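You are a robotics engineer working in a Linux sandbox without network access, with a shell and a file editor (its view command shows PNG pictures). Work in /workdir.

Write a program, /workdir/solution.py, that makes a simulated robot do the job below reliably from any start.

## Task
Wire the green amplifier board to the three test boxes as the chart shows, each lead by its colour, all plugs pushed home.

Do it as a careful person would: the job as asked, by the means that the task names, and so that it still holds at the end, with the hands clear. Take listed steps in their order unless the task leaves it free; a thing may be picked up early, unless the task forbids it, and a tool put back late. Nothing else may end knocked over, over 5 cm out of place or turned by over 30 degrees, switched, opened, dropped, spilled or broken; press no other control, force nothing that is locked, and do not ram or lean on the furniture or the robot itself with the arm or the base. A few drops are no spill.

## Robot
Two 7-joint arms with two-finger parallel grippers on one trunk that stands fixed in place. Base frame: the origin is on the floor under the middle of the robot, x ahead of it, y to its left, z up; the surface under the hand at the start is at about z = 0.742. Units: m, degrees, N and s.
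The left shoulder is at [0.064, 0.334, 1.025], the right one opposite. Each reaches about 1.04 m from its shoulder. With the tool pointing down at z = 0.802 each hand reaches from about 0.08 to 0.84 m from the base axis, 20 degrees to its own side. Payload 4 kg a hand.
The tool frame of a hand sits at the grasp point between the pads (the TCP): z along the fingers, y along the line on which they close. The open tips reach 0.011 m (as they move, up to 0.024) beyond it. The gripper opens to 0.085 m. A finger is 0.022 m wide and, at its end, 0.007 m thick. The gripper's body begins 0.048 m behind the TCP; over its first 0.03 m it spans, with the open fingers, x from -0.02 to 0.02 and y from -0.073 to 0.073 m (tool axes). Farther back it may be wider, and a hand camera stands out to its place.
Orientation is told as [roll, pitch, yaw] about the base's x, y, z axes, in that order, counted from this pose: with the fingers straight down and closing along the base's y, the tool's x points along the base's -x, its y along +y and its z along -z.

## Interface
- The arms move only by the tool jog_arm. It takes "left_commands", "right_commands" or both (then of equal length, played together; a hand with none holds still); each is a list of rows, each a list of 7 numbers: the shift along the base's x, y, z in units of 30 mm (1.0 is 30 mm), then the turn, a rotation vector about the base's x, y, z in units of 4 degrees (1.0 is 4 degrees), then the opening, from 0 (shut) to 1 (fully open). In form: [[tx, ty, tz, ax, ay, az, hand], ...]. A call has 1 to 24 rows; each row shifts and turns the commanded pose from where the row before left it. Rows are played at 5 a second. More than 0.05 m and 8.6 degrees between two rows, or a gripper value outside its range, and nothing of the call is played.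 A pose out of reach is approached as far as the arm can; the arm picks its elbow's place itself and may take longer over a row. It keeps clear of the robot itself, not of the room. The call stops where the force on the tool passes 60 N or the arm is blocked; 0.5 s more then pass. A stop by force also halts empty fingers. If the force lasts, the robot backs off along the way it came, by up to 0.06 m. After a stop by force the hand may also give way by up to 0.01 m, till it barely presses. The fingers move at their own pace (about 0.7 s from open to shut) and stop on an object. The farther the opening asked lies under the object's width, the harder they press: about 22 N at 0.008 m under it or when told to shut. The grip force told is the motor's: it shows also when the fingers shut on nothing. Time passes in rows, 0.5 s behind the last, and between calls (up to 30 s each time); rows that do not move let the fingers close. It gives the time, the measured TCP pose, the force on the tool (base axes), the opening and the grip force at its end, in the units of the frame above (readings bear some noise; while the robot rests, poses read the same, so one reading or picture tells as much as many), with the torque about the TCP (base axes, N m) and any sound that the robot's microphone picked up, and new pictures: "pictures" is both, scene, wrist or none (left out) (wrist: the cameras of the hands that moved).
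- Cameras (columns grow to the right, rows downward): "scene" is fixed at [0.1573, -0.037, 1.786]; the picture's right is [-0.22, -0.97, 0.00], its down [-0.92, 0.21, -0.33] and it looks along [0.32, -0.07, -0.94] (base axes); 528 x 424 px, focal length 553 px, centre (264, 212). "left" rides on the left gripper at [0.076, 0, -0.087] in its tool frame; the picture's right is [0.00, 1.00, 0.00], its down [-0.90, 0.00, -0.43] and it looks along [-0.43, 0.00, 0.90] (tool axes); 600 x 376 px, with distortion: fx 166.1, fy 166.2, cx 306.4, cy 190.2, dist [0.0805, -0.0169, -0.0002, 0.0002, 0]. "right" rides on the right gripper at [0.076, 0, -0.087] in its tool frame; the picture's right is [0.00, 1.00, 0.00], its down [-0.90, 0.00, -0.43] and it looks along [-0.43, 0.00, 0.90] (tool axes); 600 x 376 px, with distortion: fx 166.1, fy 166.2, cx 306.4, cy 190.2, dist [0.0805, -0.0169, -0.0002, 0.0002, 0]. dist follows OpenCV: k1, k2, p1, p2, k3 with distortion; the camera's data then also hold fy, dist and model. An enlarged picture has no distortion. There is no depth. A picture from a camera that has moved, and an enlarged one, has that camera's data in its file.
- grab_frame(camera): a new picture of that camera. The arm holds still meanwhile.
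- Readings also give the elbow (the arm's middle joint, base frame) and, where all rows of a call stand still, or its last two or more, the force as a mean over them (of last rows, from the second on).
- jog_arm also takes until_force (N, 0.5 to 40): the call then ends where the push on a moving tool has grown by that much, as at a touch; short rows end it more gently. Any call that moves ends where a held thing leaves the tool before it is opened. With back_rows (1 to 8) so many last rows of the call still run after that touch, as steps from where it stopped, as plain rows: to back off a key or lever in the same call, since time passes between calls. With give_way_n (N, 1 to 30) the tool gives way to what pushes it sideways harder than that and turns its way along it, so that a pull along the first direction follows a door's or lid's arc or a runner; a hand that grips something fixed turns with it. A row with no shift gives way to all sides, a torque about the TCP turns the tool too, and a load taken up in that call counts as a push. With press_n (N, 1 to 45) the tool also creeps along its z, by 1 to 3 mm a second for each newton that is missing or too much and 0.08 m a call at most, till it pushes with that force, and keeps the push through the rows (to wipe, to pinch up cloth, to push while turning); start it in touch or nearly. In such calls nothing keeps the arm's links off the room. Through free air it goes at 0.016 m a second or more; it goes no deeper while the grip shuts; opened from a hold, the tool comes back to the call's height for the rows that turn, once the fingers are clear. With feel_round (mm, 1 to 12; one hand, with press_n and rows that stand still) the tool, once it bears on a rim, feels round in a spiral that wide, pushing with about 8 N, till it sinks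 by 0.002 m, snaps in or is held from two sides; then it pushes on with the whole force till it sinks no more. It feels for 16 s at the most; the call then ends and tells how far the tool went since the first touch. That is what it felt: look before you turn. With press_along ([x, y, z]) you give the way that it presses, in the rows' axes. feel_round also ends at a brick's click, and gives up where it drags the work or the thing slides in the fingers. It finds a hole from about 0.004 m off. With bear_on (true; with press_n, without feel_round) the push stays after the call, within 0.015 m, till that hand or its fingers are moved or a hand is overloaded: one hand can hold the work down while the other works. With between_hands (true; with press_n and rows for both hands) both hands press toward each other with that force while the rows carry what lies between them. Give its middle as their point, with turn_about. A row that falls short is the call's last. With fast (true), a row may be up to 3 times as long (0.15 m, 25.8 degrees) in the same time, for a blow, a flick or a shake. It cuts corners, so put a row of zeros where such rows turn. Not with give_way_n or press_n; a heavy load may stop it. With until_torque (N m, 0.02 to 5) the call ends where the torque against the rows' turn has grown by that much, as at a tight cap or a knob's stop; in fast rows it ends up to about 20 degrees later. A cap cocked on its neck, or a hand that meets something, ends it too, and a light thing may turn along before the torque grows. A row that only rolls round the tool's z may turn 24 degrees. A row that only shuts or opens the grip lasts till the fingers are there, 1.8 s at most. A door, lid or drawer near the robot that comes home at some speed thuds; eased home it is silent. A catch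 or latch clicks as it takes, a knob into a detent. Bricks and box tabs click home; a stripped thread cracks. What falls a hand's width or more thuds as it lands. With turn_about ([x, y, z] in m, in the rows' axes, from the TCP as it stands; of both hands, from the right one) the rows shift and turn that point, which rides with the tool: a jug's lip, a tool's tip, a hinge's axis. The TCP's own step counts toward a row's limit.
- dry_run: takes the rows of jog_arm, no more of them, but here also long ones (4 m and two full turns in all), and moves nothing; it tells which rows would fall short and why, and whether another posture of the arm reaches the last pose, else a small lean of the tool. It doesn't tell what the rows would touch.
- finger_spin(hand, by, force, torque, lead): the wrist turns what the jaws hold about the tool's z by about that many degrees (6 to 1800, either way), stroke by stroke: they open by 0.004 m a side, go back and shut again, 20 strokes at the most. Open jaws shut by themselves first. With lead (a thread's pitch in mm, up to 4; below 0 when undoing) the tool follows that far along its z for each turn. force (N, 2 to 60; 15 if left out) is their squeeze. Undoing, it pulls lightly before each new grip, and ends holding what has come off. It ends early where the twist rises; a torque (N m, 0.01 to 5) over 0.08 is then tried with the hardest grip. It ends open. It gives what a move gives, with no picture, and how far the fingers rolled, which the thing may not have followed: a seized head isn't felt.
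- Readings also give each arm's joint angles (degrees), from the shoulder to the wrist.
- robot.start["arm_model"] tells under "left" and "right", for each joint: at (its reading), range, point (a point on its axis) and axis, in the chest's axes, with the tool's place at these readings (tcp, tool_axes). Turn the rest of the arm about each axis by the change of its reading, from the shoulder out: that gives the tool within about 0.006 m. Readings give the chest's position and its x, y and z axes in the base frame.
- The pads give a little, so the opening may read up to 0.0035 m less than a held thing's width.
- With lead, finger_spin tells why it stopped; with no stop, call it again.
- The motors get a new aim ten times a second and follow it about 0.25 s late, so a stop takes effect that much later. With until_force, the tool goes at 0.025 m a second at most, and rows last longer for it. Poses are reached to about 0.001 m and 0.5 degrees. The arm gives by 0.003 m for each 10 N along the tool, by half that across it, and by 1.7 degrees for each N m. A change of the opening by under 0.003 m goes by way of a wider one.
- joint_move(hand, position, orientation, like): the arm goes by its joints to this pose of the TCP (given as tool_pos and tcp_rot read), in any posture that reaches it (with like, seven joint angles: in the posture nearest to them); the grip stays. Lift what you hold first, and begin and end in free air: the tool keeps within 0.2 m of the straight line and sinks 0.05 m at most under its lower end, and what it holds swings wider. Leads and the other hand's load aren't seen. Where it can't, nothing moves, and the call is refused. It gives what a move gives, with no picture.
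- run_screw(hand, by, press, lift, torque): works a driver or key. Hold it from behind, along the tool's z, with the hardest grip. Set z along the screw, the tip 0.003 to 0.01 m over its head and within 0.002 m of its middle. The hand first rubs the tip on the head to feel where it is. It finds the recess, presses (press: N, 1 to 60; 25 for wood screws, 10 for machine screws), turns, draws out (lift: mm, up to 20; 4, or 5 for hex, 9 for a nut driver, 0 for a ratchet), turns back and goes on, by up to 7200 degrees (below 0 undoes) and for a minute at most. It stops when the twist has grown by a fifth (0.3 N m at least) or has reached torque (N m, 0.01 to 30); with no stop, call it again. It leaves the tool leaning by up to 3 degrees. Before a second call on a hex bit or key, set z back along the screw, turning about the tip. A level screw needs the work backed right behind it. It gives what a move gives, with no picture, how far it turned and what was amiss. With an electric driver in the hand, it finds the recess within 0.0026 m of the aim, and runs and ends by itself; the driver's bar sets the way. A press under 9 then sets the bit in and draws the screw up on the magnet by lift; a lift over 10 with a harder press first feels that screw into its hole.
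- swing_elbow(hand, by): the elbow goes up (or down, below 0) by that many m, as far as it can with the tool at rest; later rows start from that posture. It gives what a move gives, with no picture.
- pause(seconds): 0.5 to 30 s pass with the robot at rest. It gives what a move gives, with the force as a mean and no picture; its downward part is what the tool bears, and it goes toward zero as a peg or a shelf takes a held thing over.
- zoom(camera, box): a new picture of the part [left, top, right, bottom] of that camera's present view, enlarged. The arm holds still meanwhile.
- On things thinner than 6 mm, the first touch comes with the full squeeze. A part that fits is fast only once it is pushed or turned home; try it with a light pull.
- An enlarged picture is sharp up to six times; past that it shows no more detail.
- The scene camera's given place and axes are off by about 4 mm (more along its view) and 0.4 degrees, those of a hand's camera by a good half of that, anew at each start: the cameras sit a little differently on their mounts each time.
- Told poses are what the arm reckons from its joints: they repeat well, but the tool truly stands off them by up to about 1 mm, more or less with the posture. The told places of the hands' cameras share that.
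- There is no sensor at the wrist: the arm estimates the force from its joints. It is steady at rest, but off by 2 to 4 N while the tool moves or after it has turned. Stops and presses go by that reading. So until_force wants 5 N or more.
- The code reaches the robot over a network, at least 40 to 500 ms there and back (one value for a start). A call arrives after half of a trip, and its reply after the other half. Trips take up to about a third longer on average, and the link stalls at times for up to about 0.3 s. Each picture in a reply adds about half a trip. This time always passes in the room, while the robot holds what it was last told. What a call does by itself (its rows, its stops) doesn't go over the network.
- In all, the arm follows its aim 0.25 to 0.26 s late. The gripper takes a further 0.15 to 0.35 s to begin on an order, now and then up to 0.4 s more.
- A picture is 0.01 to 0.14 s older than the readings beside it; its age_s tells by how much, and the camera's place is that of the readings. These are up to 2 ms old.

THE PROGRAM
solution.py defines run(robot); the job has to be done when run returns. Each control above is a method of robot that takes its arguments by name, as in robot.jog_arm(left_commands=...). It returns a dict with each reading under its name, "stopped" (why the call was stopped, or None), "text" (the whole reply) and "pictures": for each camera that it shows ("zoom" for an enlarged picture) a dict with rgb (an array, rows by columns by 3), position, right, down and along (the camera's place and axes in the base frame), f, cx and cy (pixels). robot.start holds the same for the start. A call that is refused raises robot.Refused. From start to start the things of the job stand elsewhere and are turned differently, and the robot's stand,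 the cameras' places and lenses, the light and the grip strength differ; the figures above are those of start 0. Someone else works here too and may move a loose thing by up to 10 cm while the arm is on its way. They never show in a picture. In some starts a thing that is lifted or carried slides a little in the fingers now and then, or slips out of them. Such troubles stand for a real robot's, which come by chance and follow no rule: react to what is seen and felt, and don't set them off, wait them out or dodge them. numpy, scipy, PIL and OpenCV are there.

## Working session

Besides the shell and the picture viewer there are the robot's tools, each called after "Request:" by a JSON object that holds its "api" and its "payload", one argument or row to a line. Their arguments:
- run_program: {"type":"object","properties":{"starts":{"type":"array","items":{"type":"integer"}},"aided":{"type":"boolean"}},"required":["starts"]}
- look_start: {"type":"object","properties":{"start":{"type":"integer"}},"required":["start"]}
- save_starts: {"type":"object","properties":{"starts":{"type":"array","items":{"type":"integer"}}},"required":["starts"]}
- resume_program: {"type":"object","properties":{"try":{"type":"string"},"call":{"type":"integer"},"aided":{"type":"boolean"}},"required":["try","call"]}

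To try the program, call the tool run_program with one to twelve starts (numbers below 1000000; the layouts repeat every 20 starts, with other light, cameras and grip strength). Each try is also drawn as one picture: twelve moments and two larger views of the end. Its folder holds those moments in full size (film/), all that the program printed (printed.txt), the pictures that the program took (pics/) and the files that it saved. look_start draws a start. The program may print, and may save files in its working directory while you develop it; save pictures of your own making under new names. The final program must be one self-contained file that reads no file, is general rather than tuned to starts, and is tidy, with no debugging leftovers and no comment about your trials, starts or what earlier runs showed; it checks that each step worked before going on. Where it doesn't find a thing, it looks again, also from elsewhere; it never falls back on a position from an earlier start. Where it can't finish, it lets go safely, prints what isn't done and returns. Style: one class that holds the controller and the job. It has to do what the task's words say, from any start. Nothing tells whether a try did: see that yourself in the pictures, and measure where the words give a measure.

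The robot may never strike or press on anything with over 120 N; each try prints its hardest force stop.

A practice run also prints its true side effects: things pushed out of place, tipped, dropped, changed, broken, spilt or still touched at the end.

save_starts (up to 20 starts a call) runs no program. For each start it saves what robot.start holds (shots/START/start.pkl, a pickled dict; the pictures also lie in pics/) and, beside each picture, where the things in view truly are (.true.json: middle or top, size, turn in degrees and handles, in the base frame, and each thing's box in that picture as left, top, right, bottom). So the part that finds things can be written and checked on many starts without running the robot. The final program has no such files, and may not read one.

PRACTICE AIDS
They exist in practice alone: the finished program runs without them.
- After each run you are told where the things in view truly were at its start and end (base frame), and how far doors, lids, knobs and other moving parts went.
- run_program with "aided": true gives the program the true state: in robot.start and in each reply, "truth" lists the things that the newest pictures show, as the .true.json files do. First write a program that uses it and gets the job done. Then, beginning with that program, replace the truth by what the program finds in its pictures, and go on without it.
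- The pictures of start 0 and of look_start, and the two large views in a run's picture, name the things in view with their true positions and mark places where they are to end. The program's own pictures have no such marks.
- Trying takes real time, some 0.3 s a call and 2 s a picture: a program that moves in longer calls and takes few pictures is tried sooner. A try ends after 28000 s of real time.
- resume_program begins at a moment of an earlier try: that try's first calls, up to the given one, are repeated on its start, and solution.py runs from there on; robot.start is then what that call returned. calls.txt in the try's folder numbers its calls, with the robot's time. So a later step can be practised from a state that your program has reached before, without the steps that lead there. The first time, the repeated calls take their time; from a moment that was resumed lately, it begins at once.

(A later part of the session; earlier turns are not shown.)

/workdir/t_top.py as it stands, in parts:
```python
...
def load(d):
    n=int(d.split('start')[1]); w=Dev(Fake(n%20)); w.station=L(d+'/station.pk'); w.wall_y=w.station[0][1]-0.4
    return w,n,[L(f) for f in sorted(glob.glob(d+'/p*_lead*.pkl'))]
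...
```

View /workdir/v/a.png

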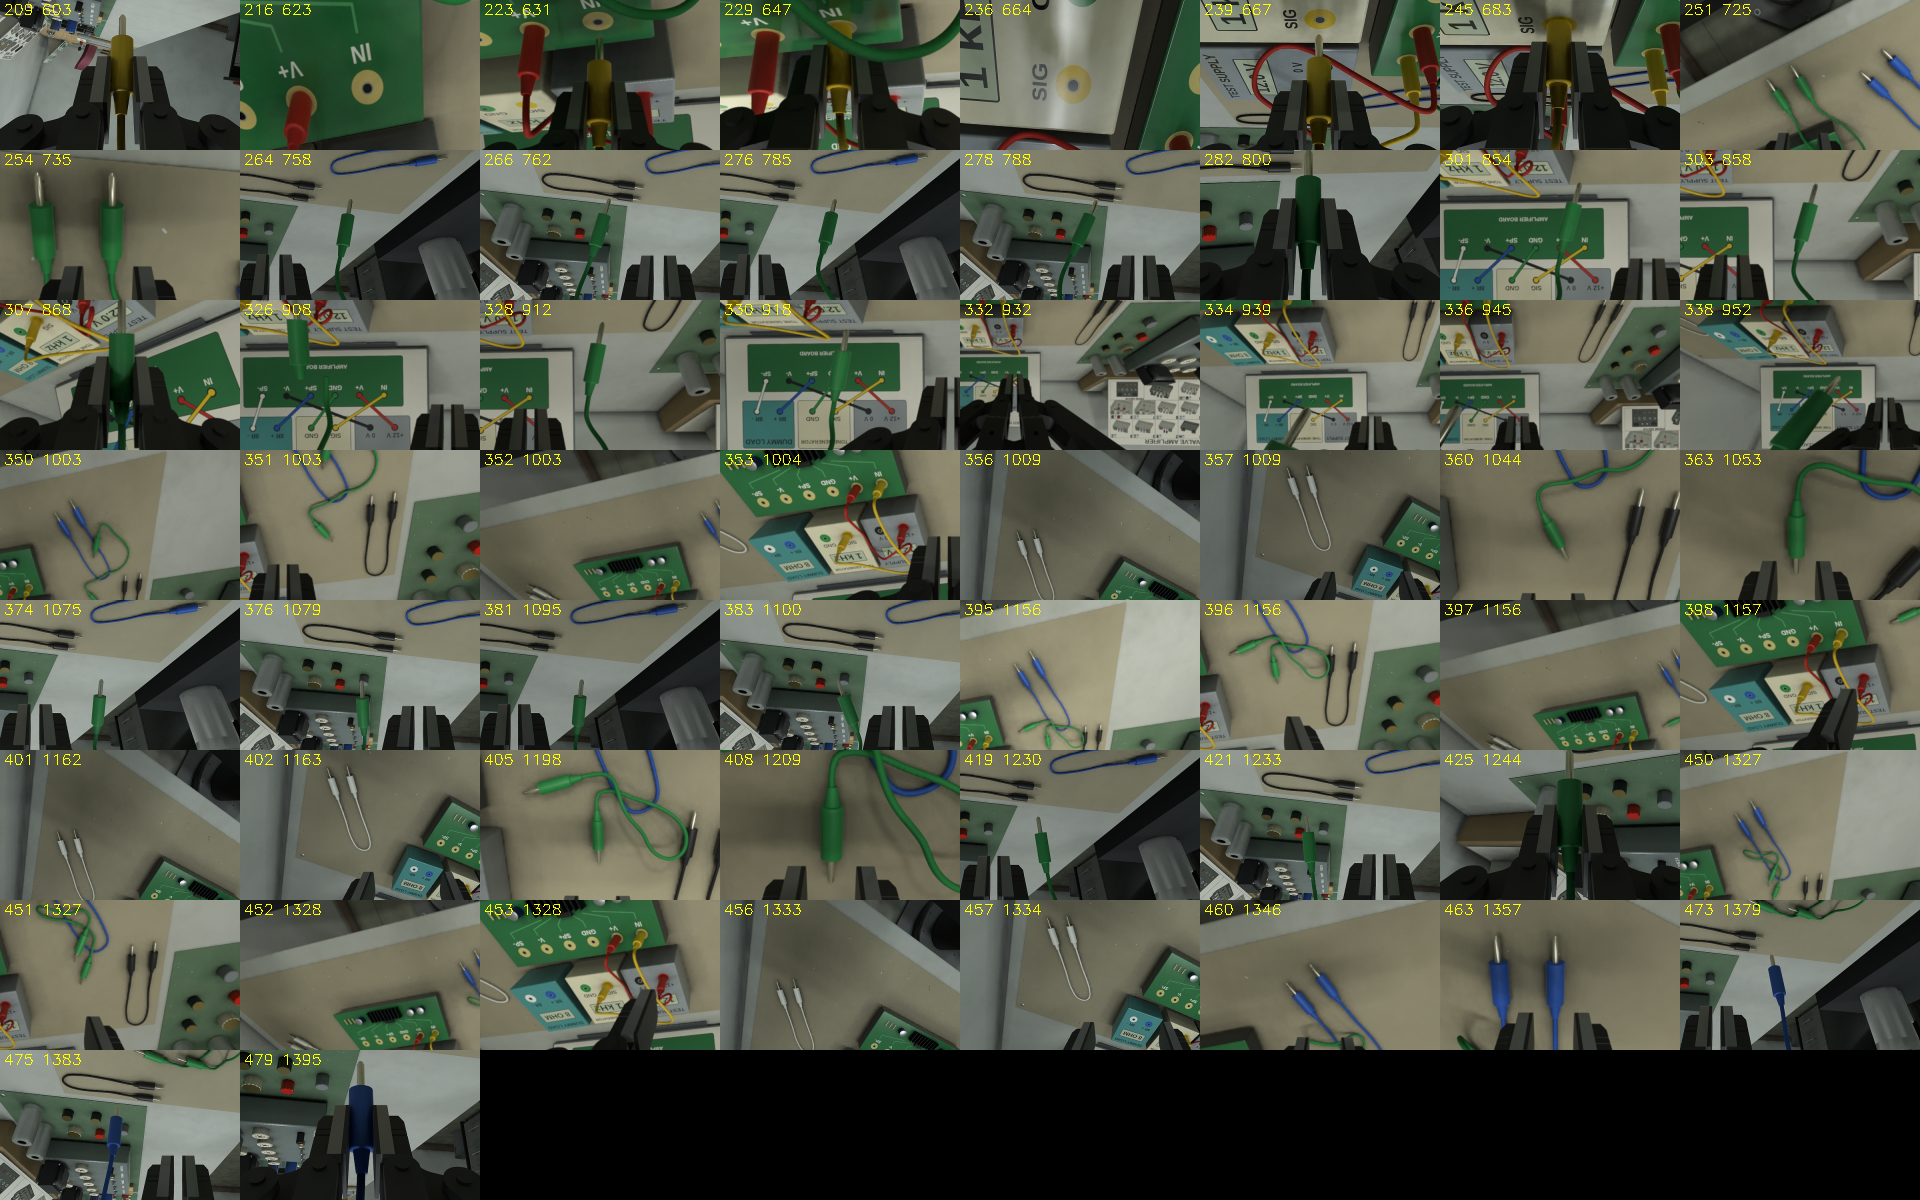

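View /workdir/v/b.png

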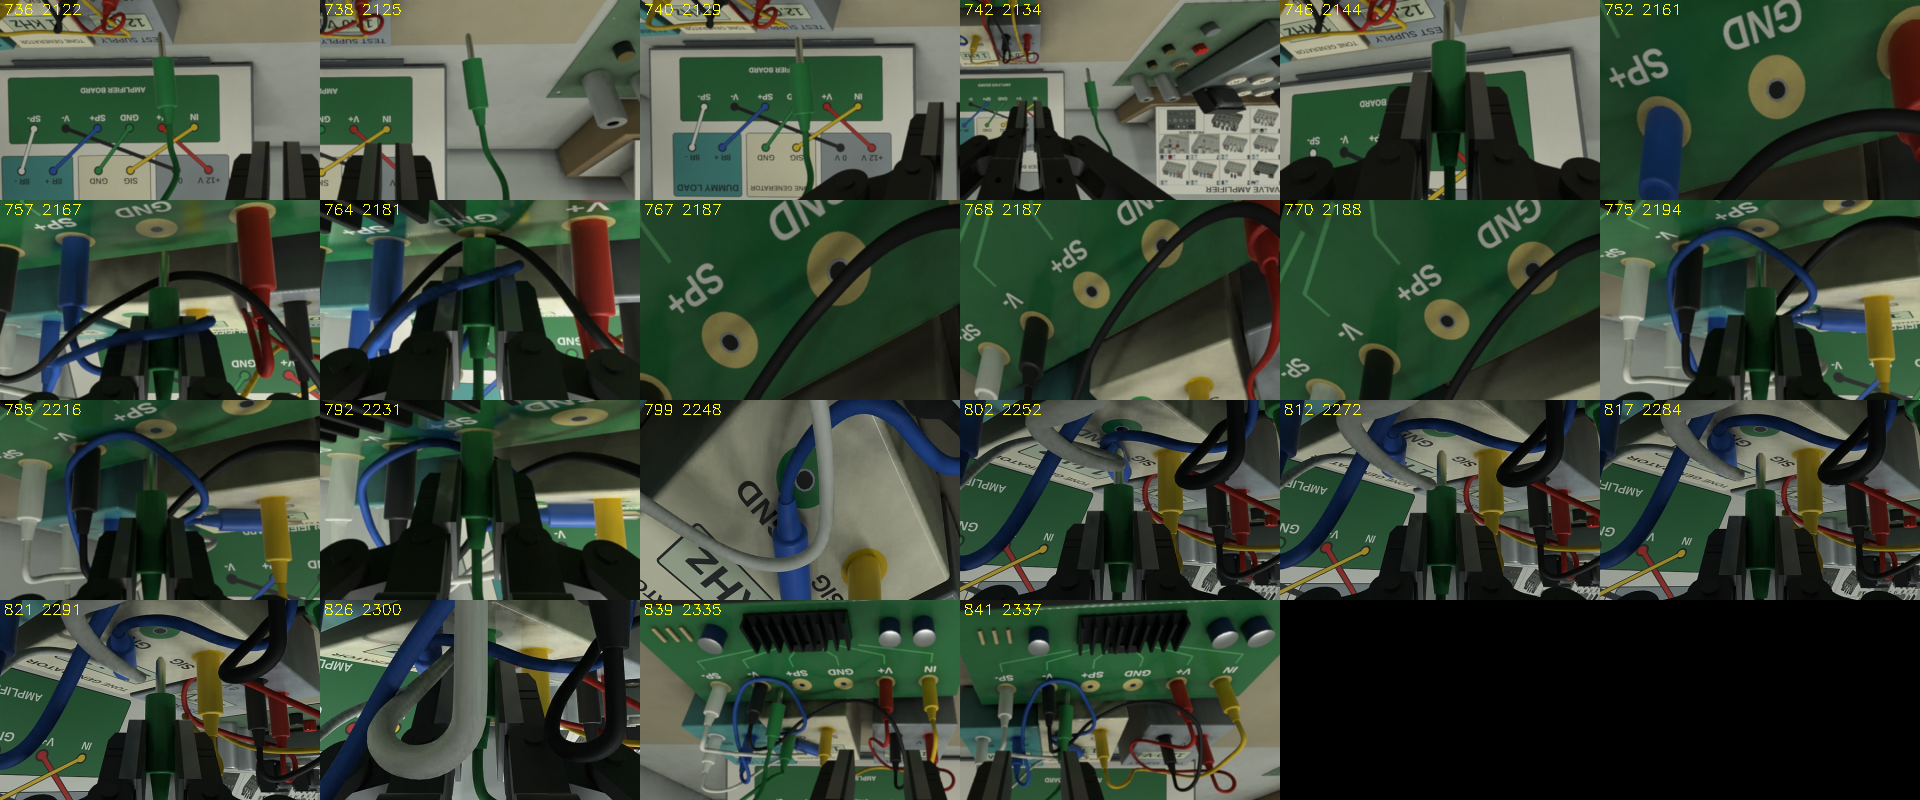

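View /workdir/runs/042_start137/film.png

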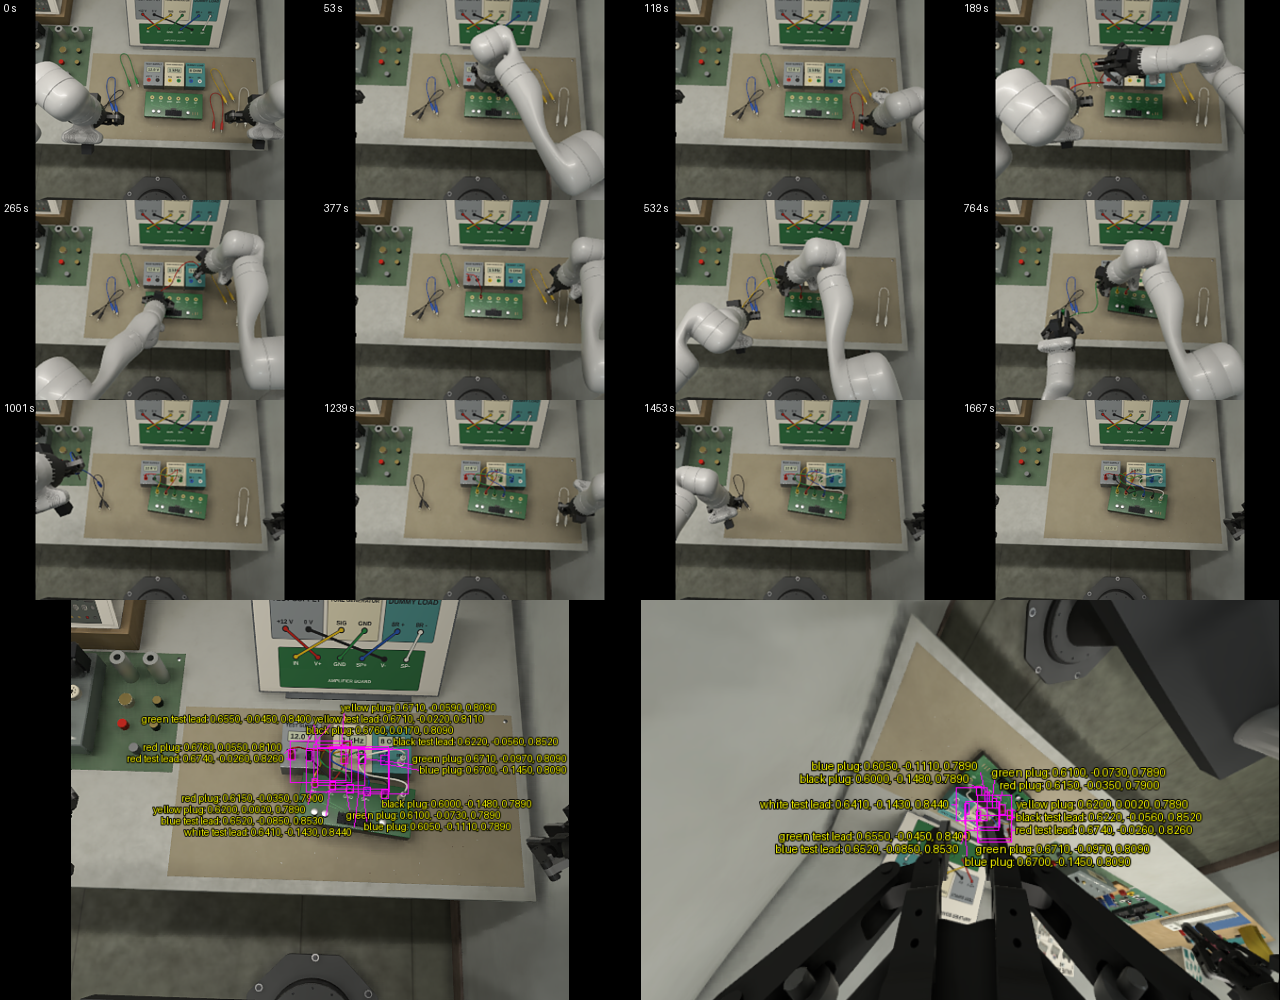

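```bash
cd /workdir && python3 - <<'E'
import glob,cv2,json,numpy as np
box4={121:(0.67,-0.193),122:(0.52,-0.143),123:(0.67,-0.243),124:(0.62,-0.193),135:(0.616,-0.151),136:(0.618,-0.154),139:(0.67,-0.143),128:(0.52,-0.243),133:(0.62,-0.143),137:(0.67,-0.145),138:(0.72,-0.143)}
def crop(f,p,r,tag):
    c=json.load(open(f[:-3]+'json')); im=cv2.imread(f); d=np.array(p)-c['position']
    z=d@c['along']; u=c['cx']+c['f']*(d@c['right'])/z; v=c['cy']+c['f']*(d@c['down'])/z; h=r*c['f']/z
    k=120/h; out=cv2.warpAffine(im,np.array([[k,0,120-k*u],[0,k,120-k*v]]),(240,240),flags=cv2.INTER_CUBIC)
    cv2.putText(out,tag,(3,16),0,0.55,(0,255,255),1); return out
ims=[]
for s,(x,y) in box4.items():
    fs=sorted(glob.glob(f'runs/042_start{s}/pics/*zoom*.png'),key=lambda f:int(f.split('/')[-1].split('_')[0]))
    for f in fs[-2:]: ims.append(crop(f,(x,y-0.038,0.803),0.026,f'{s} white'))
    if s==137: red=[crop(f,p,0.026,'137 red') for f in fs[-2:] for p in ((0.676,0.055,0.803),(0.615,-0.035,0.783))]
ims+=red
while len(ims)%7: ims.append(ims[0]*0)
cv2.imwrite('v/m.png',np.vstack([np.hstack(ims[i:i+7]) for i in range(0,len(ims),7)]))
E
```

```text
(no output)
```

View /workdir/v/m.png

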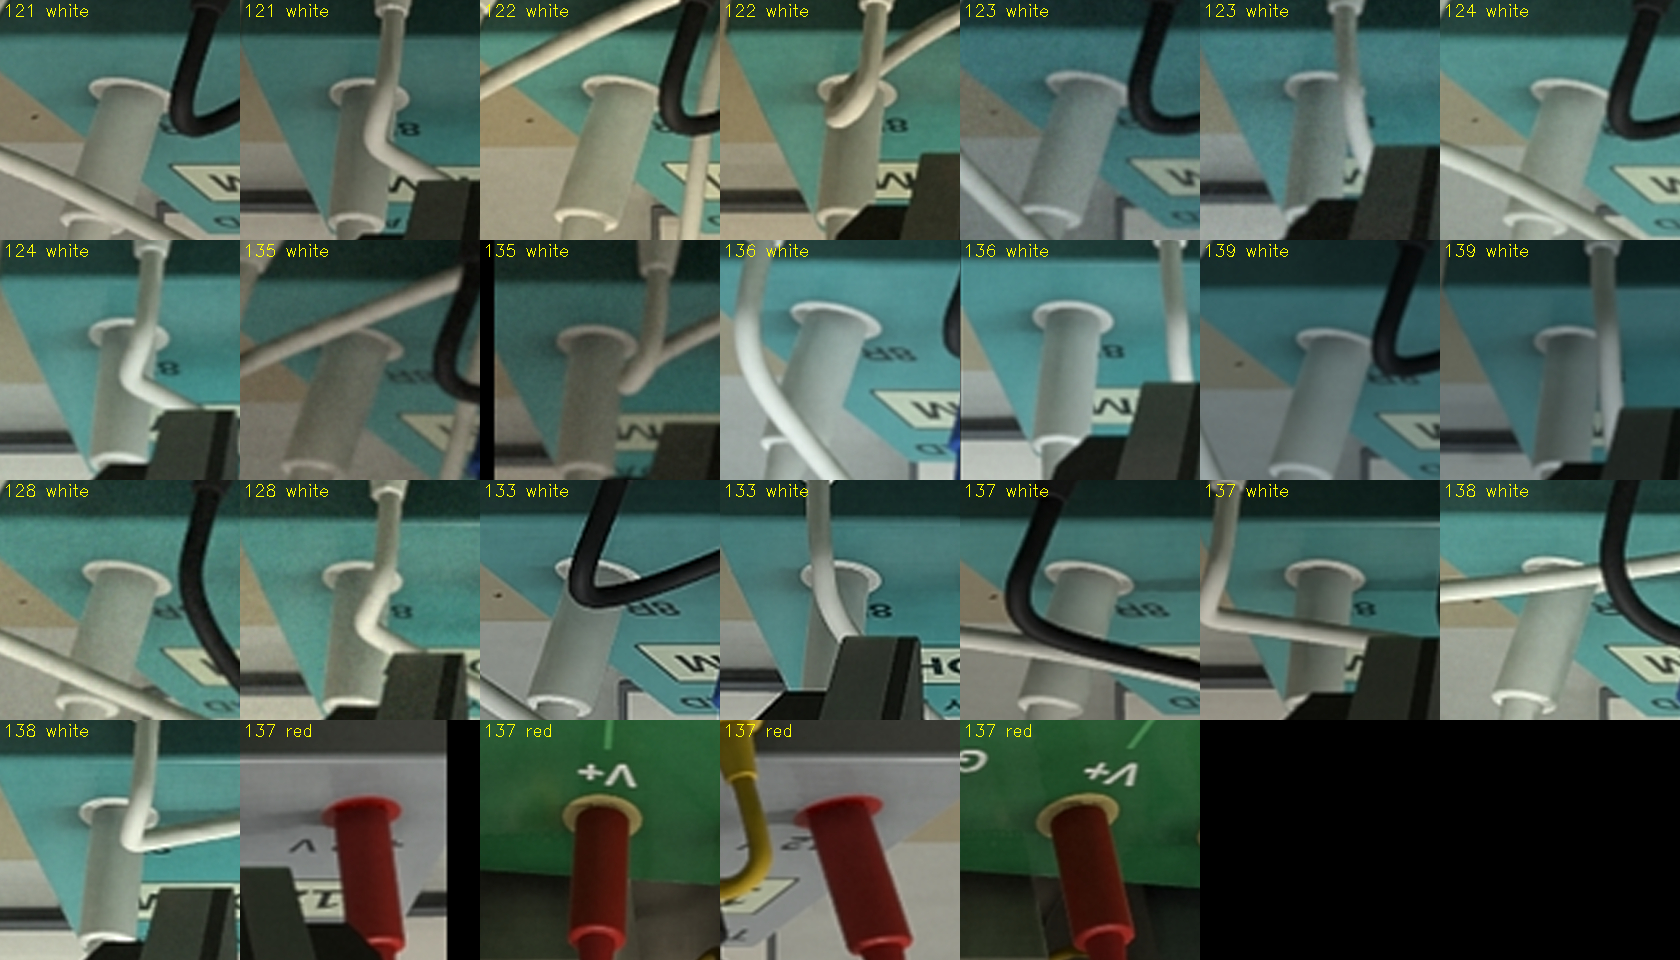

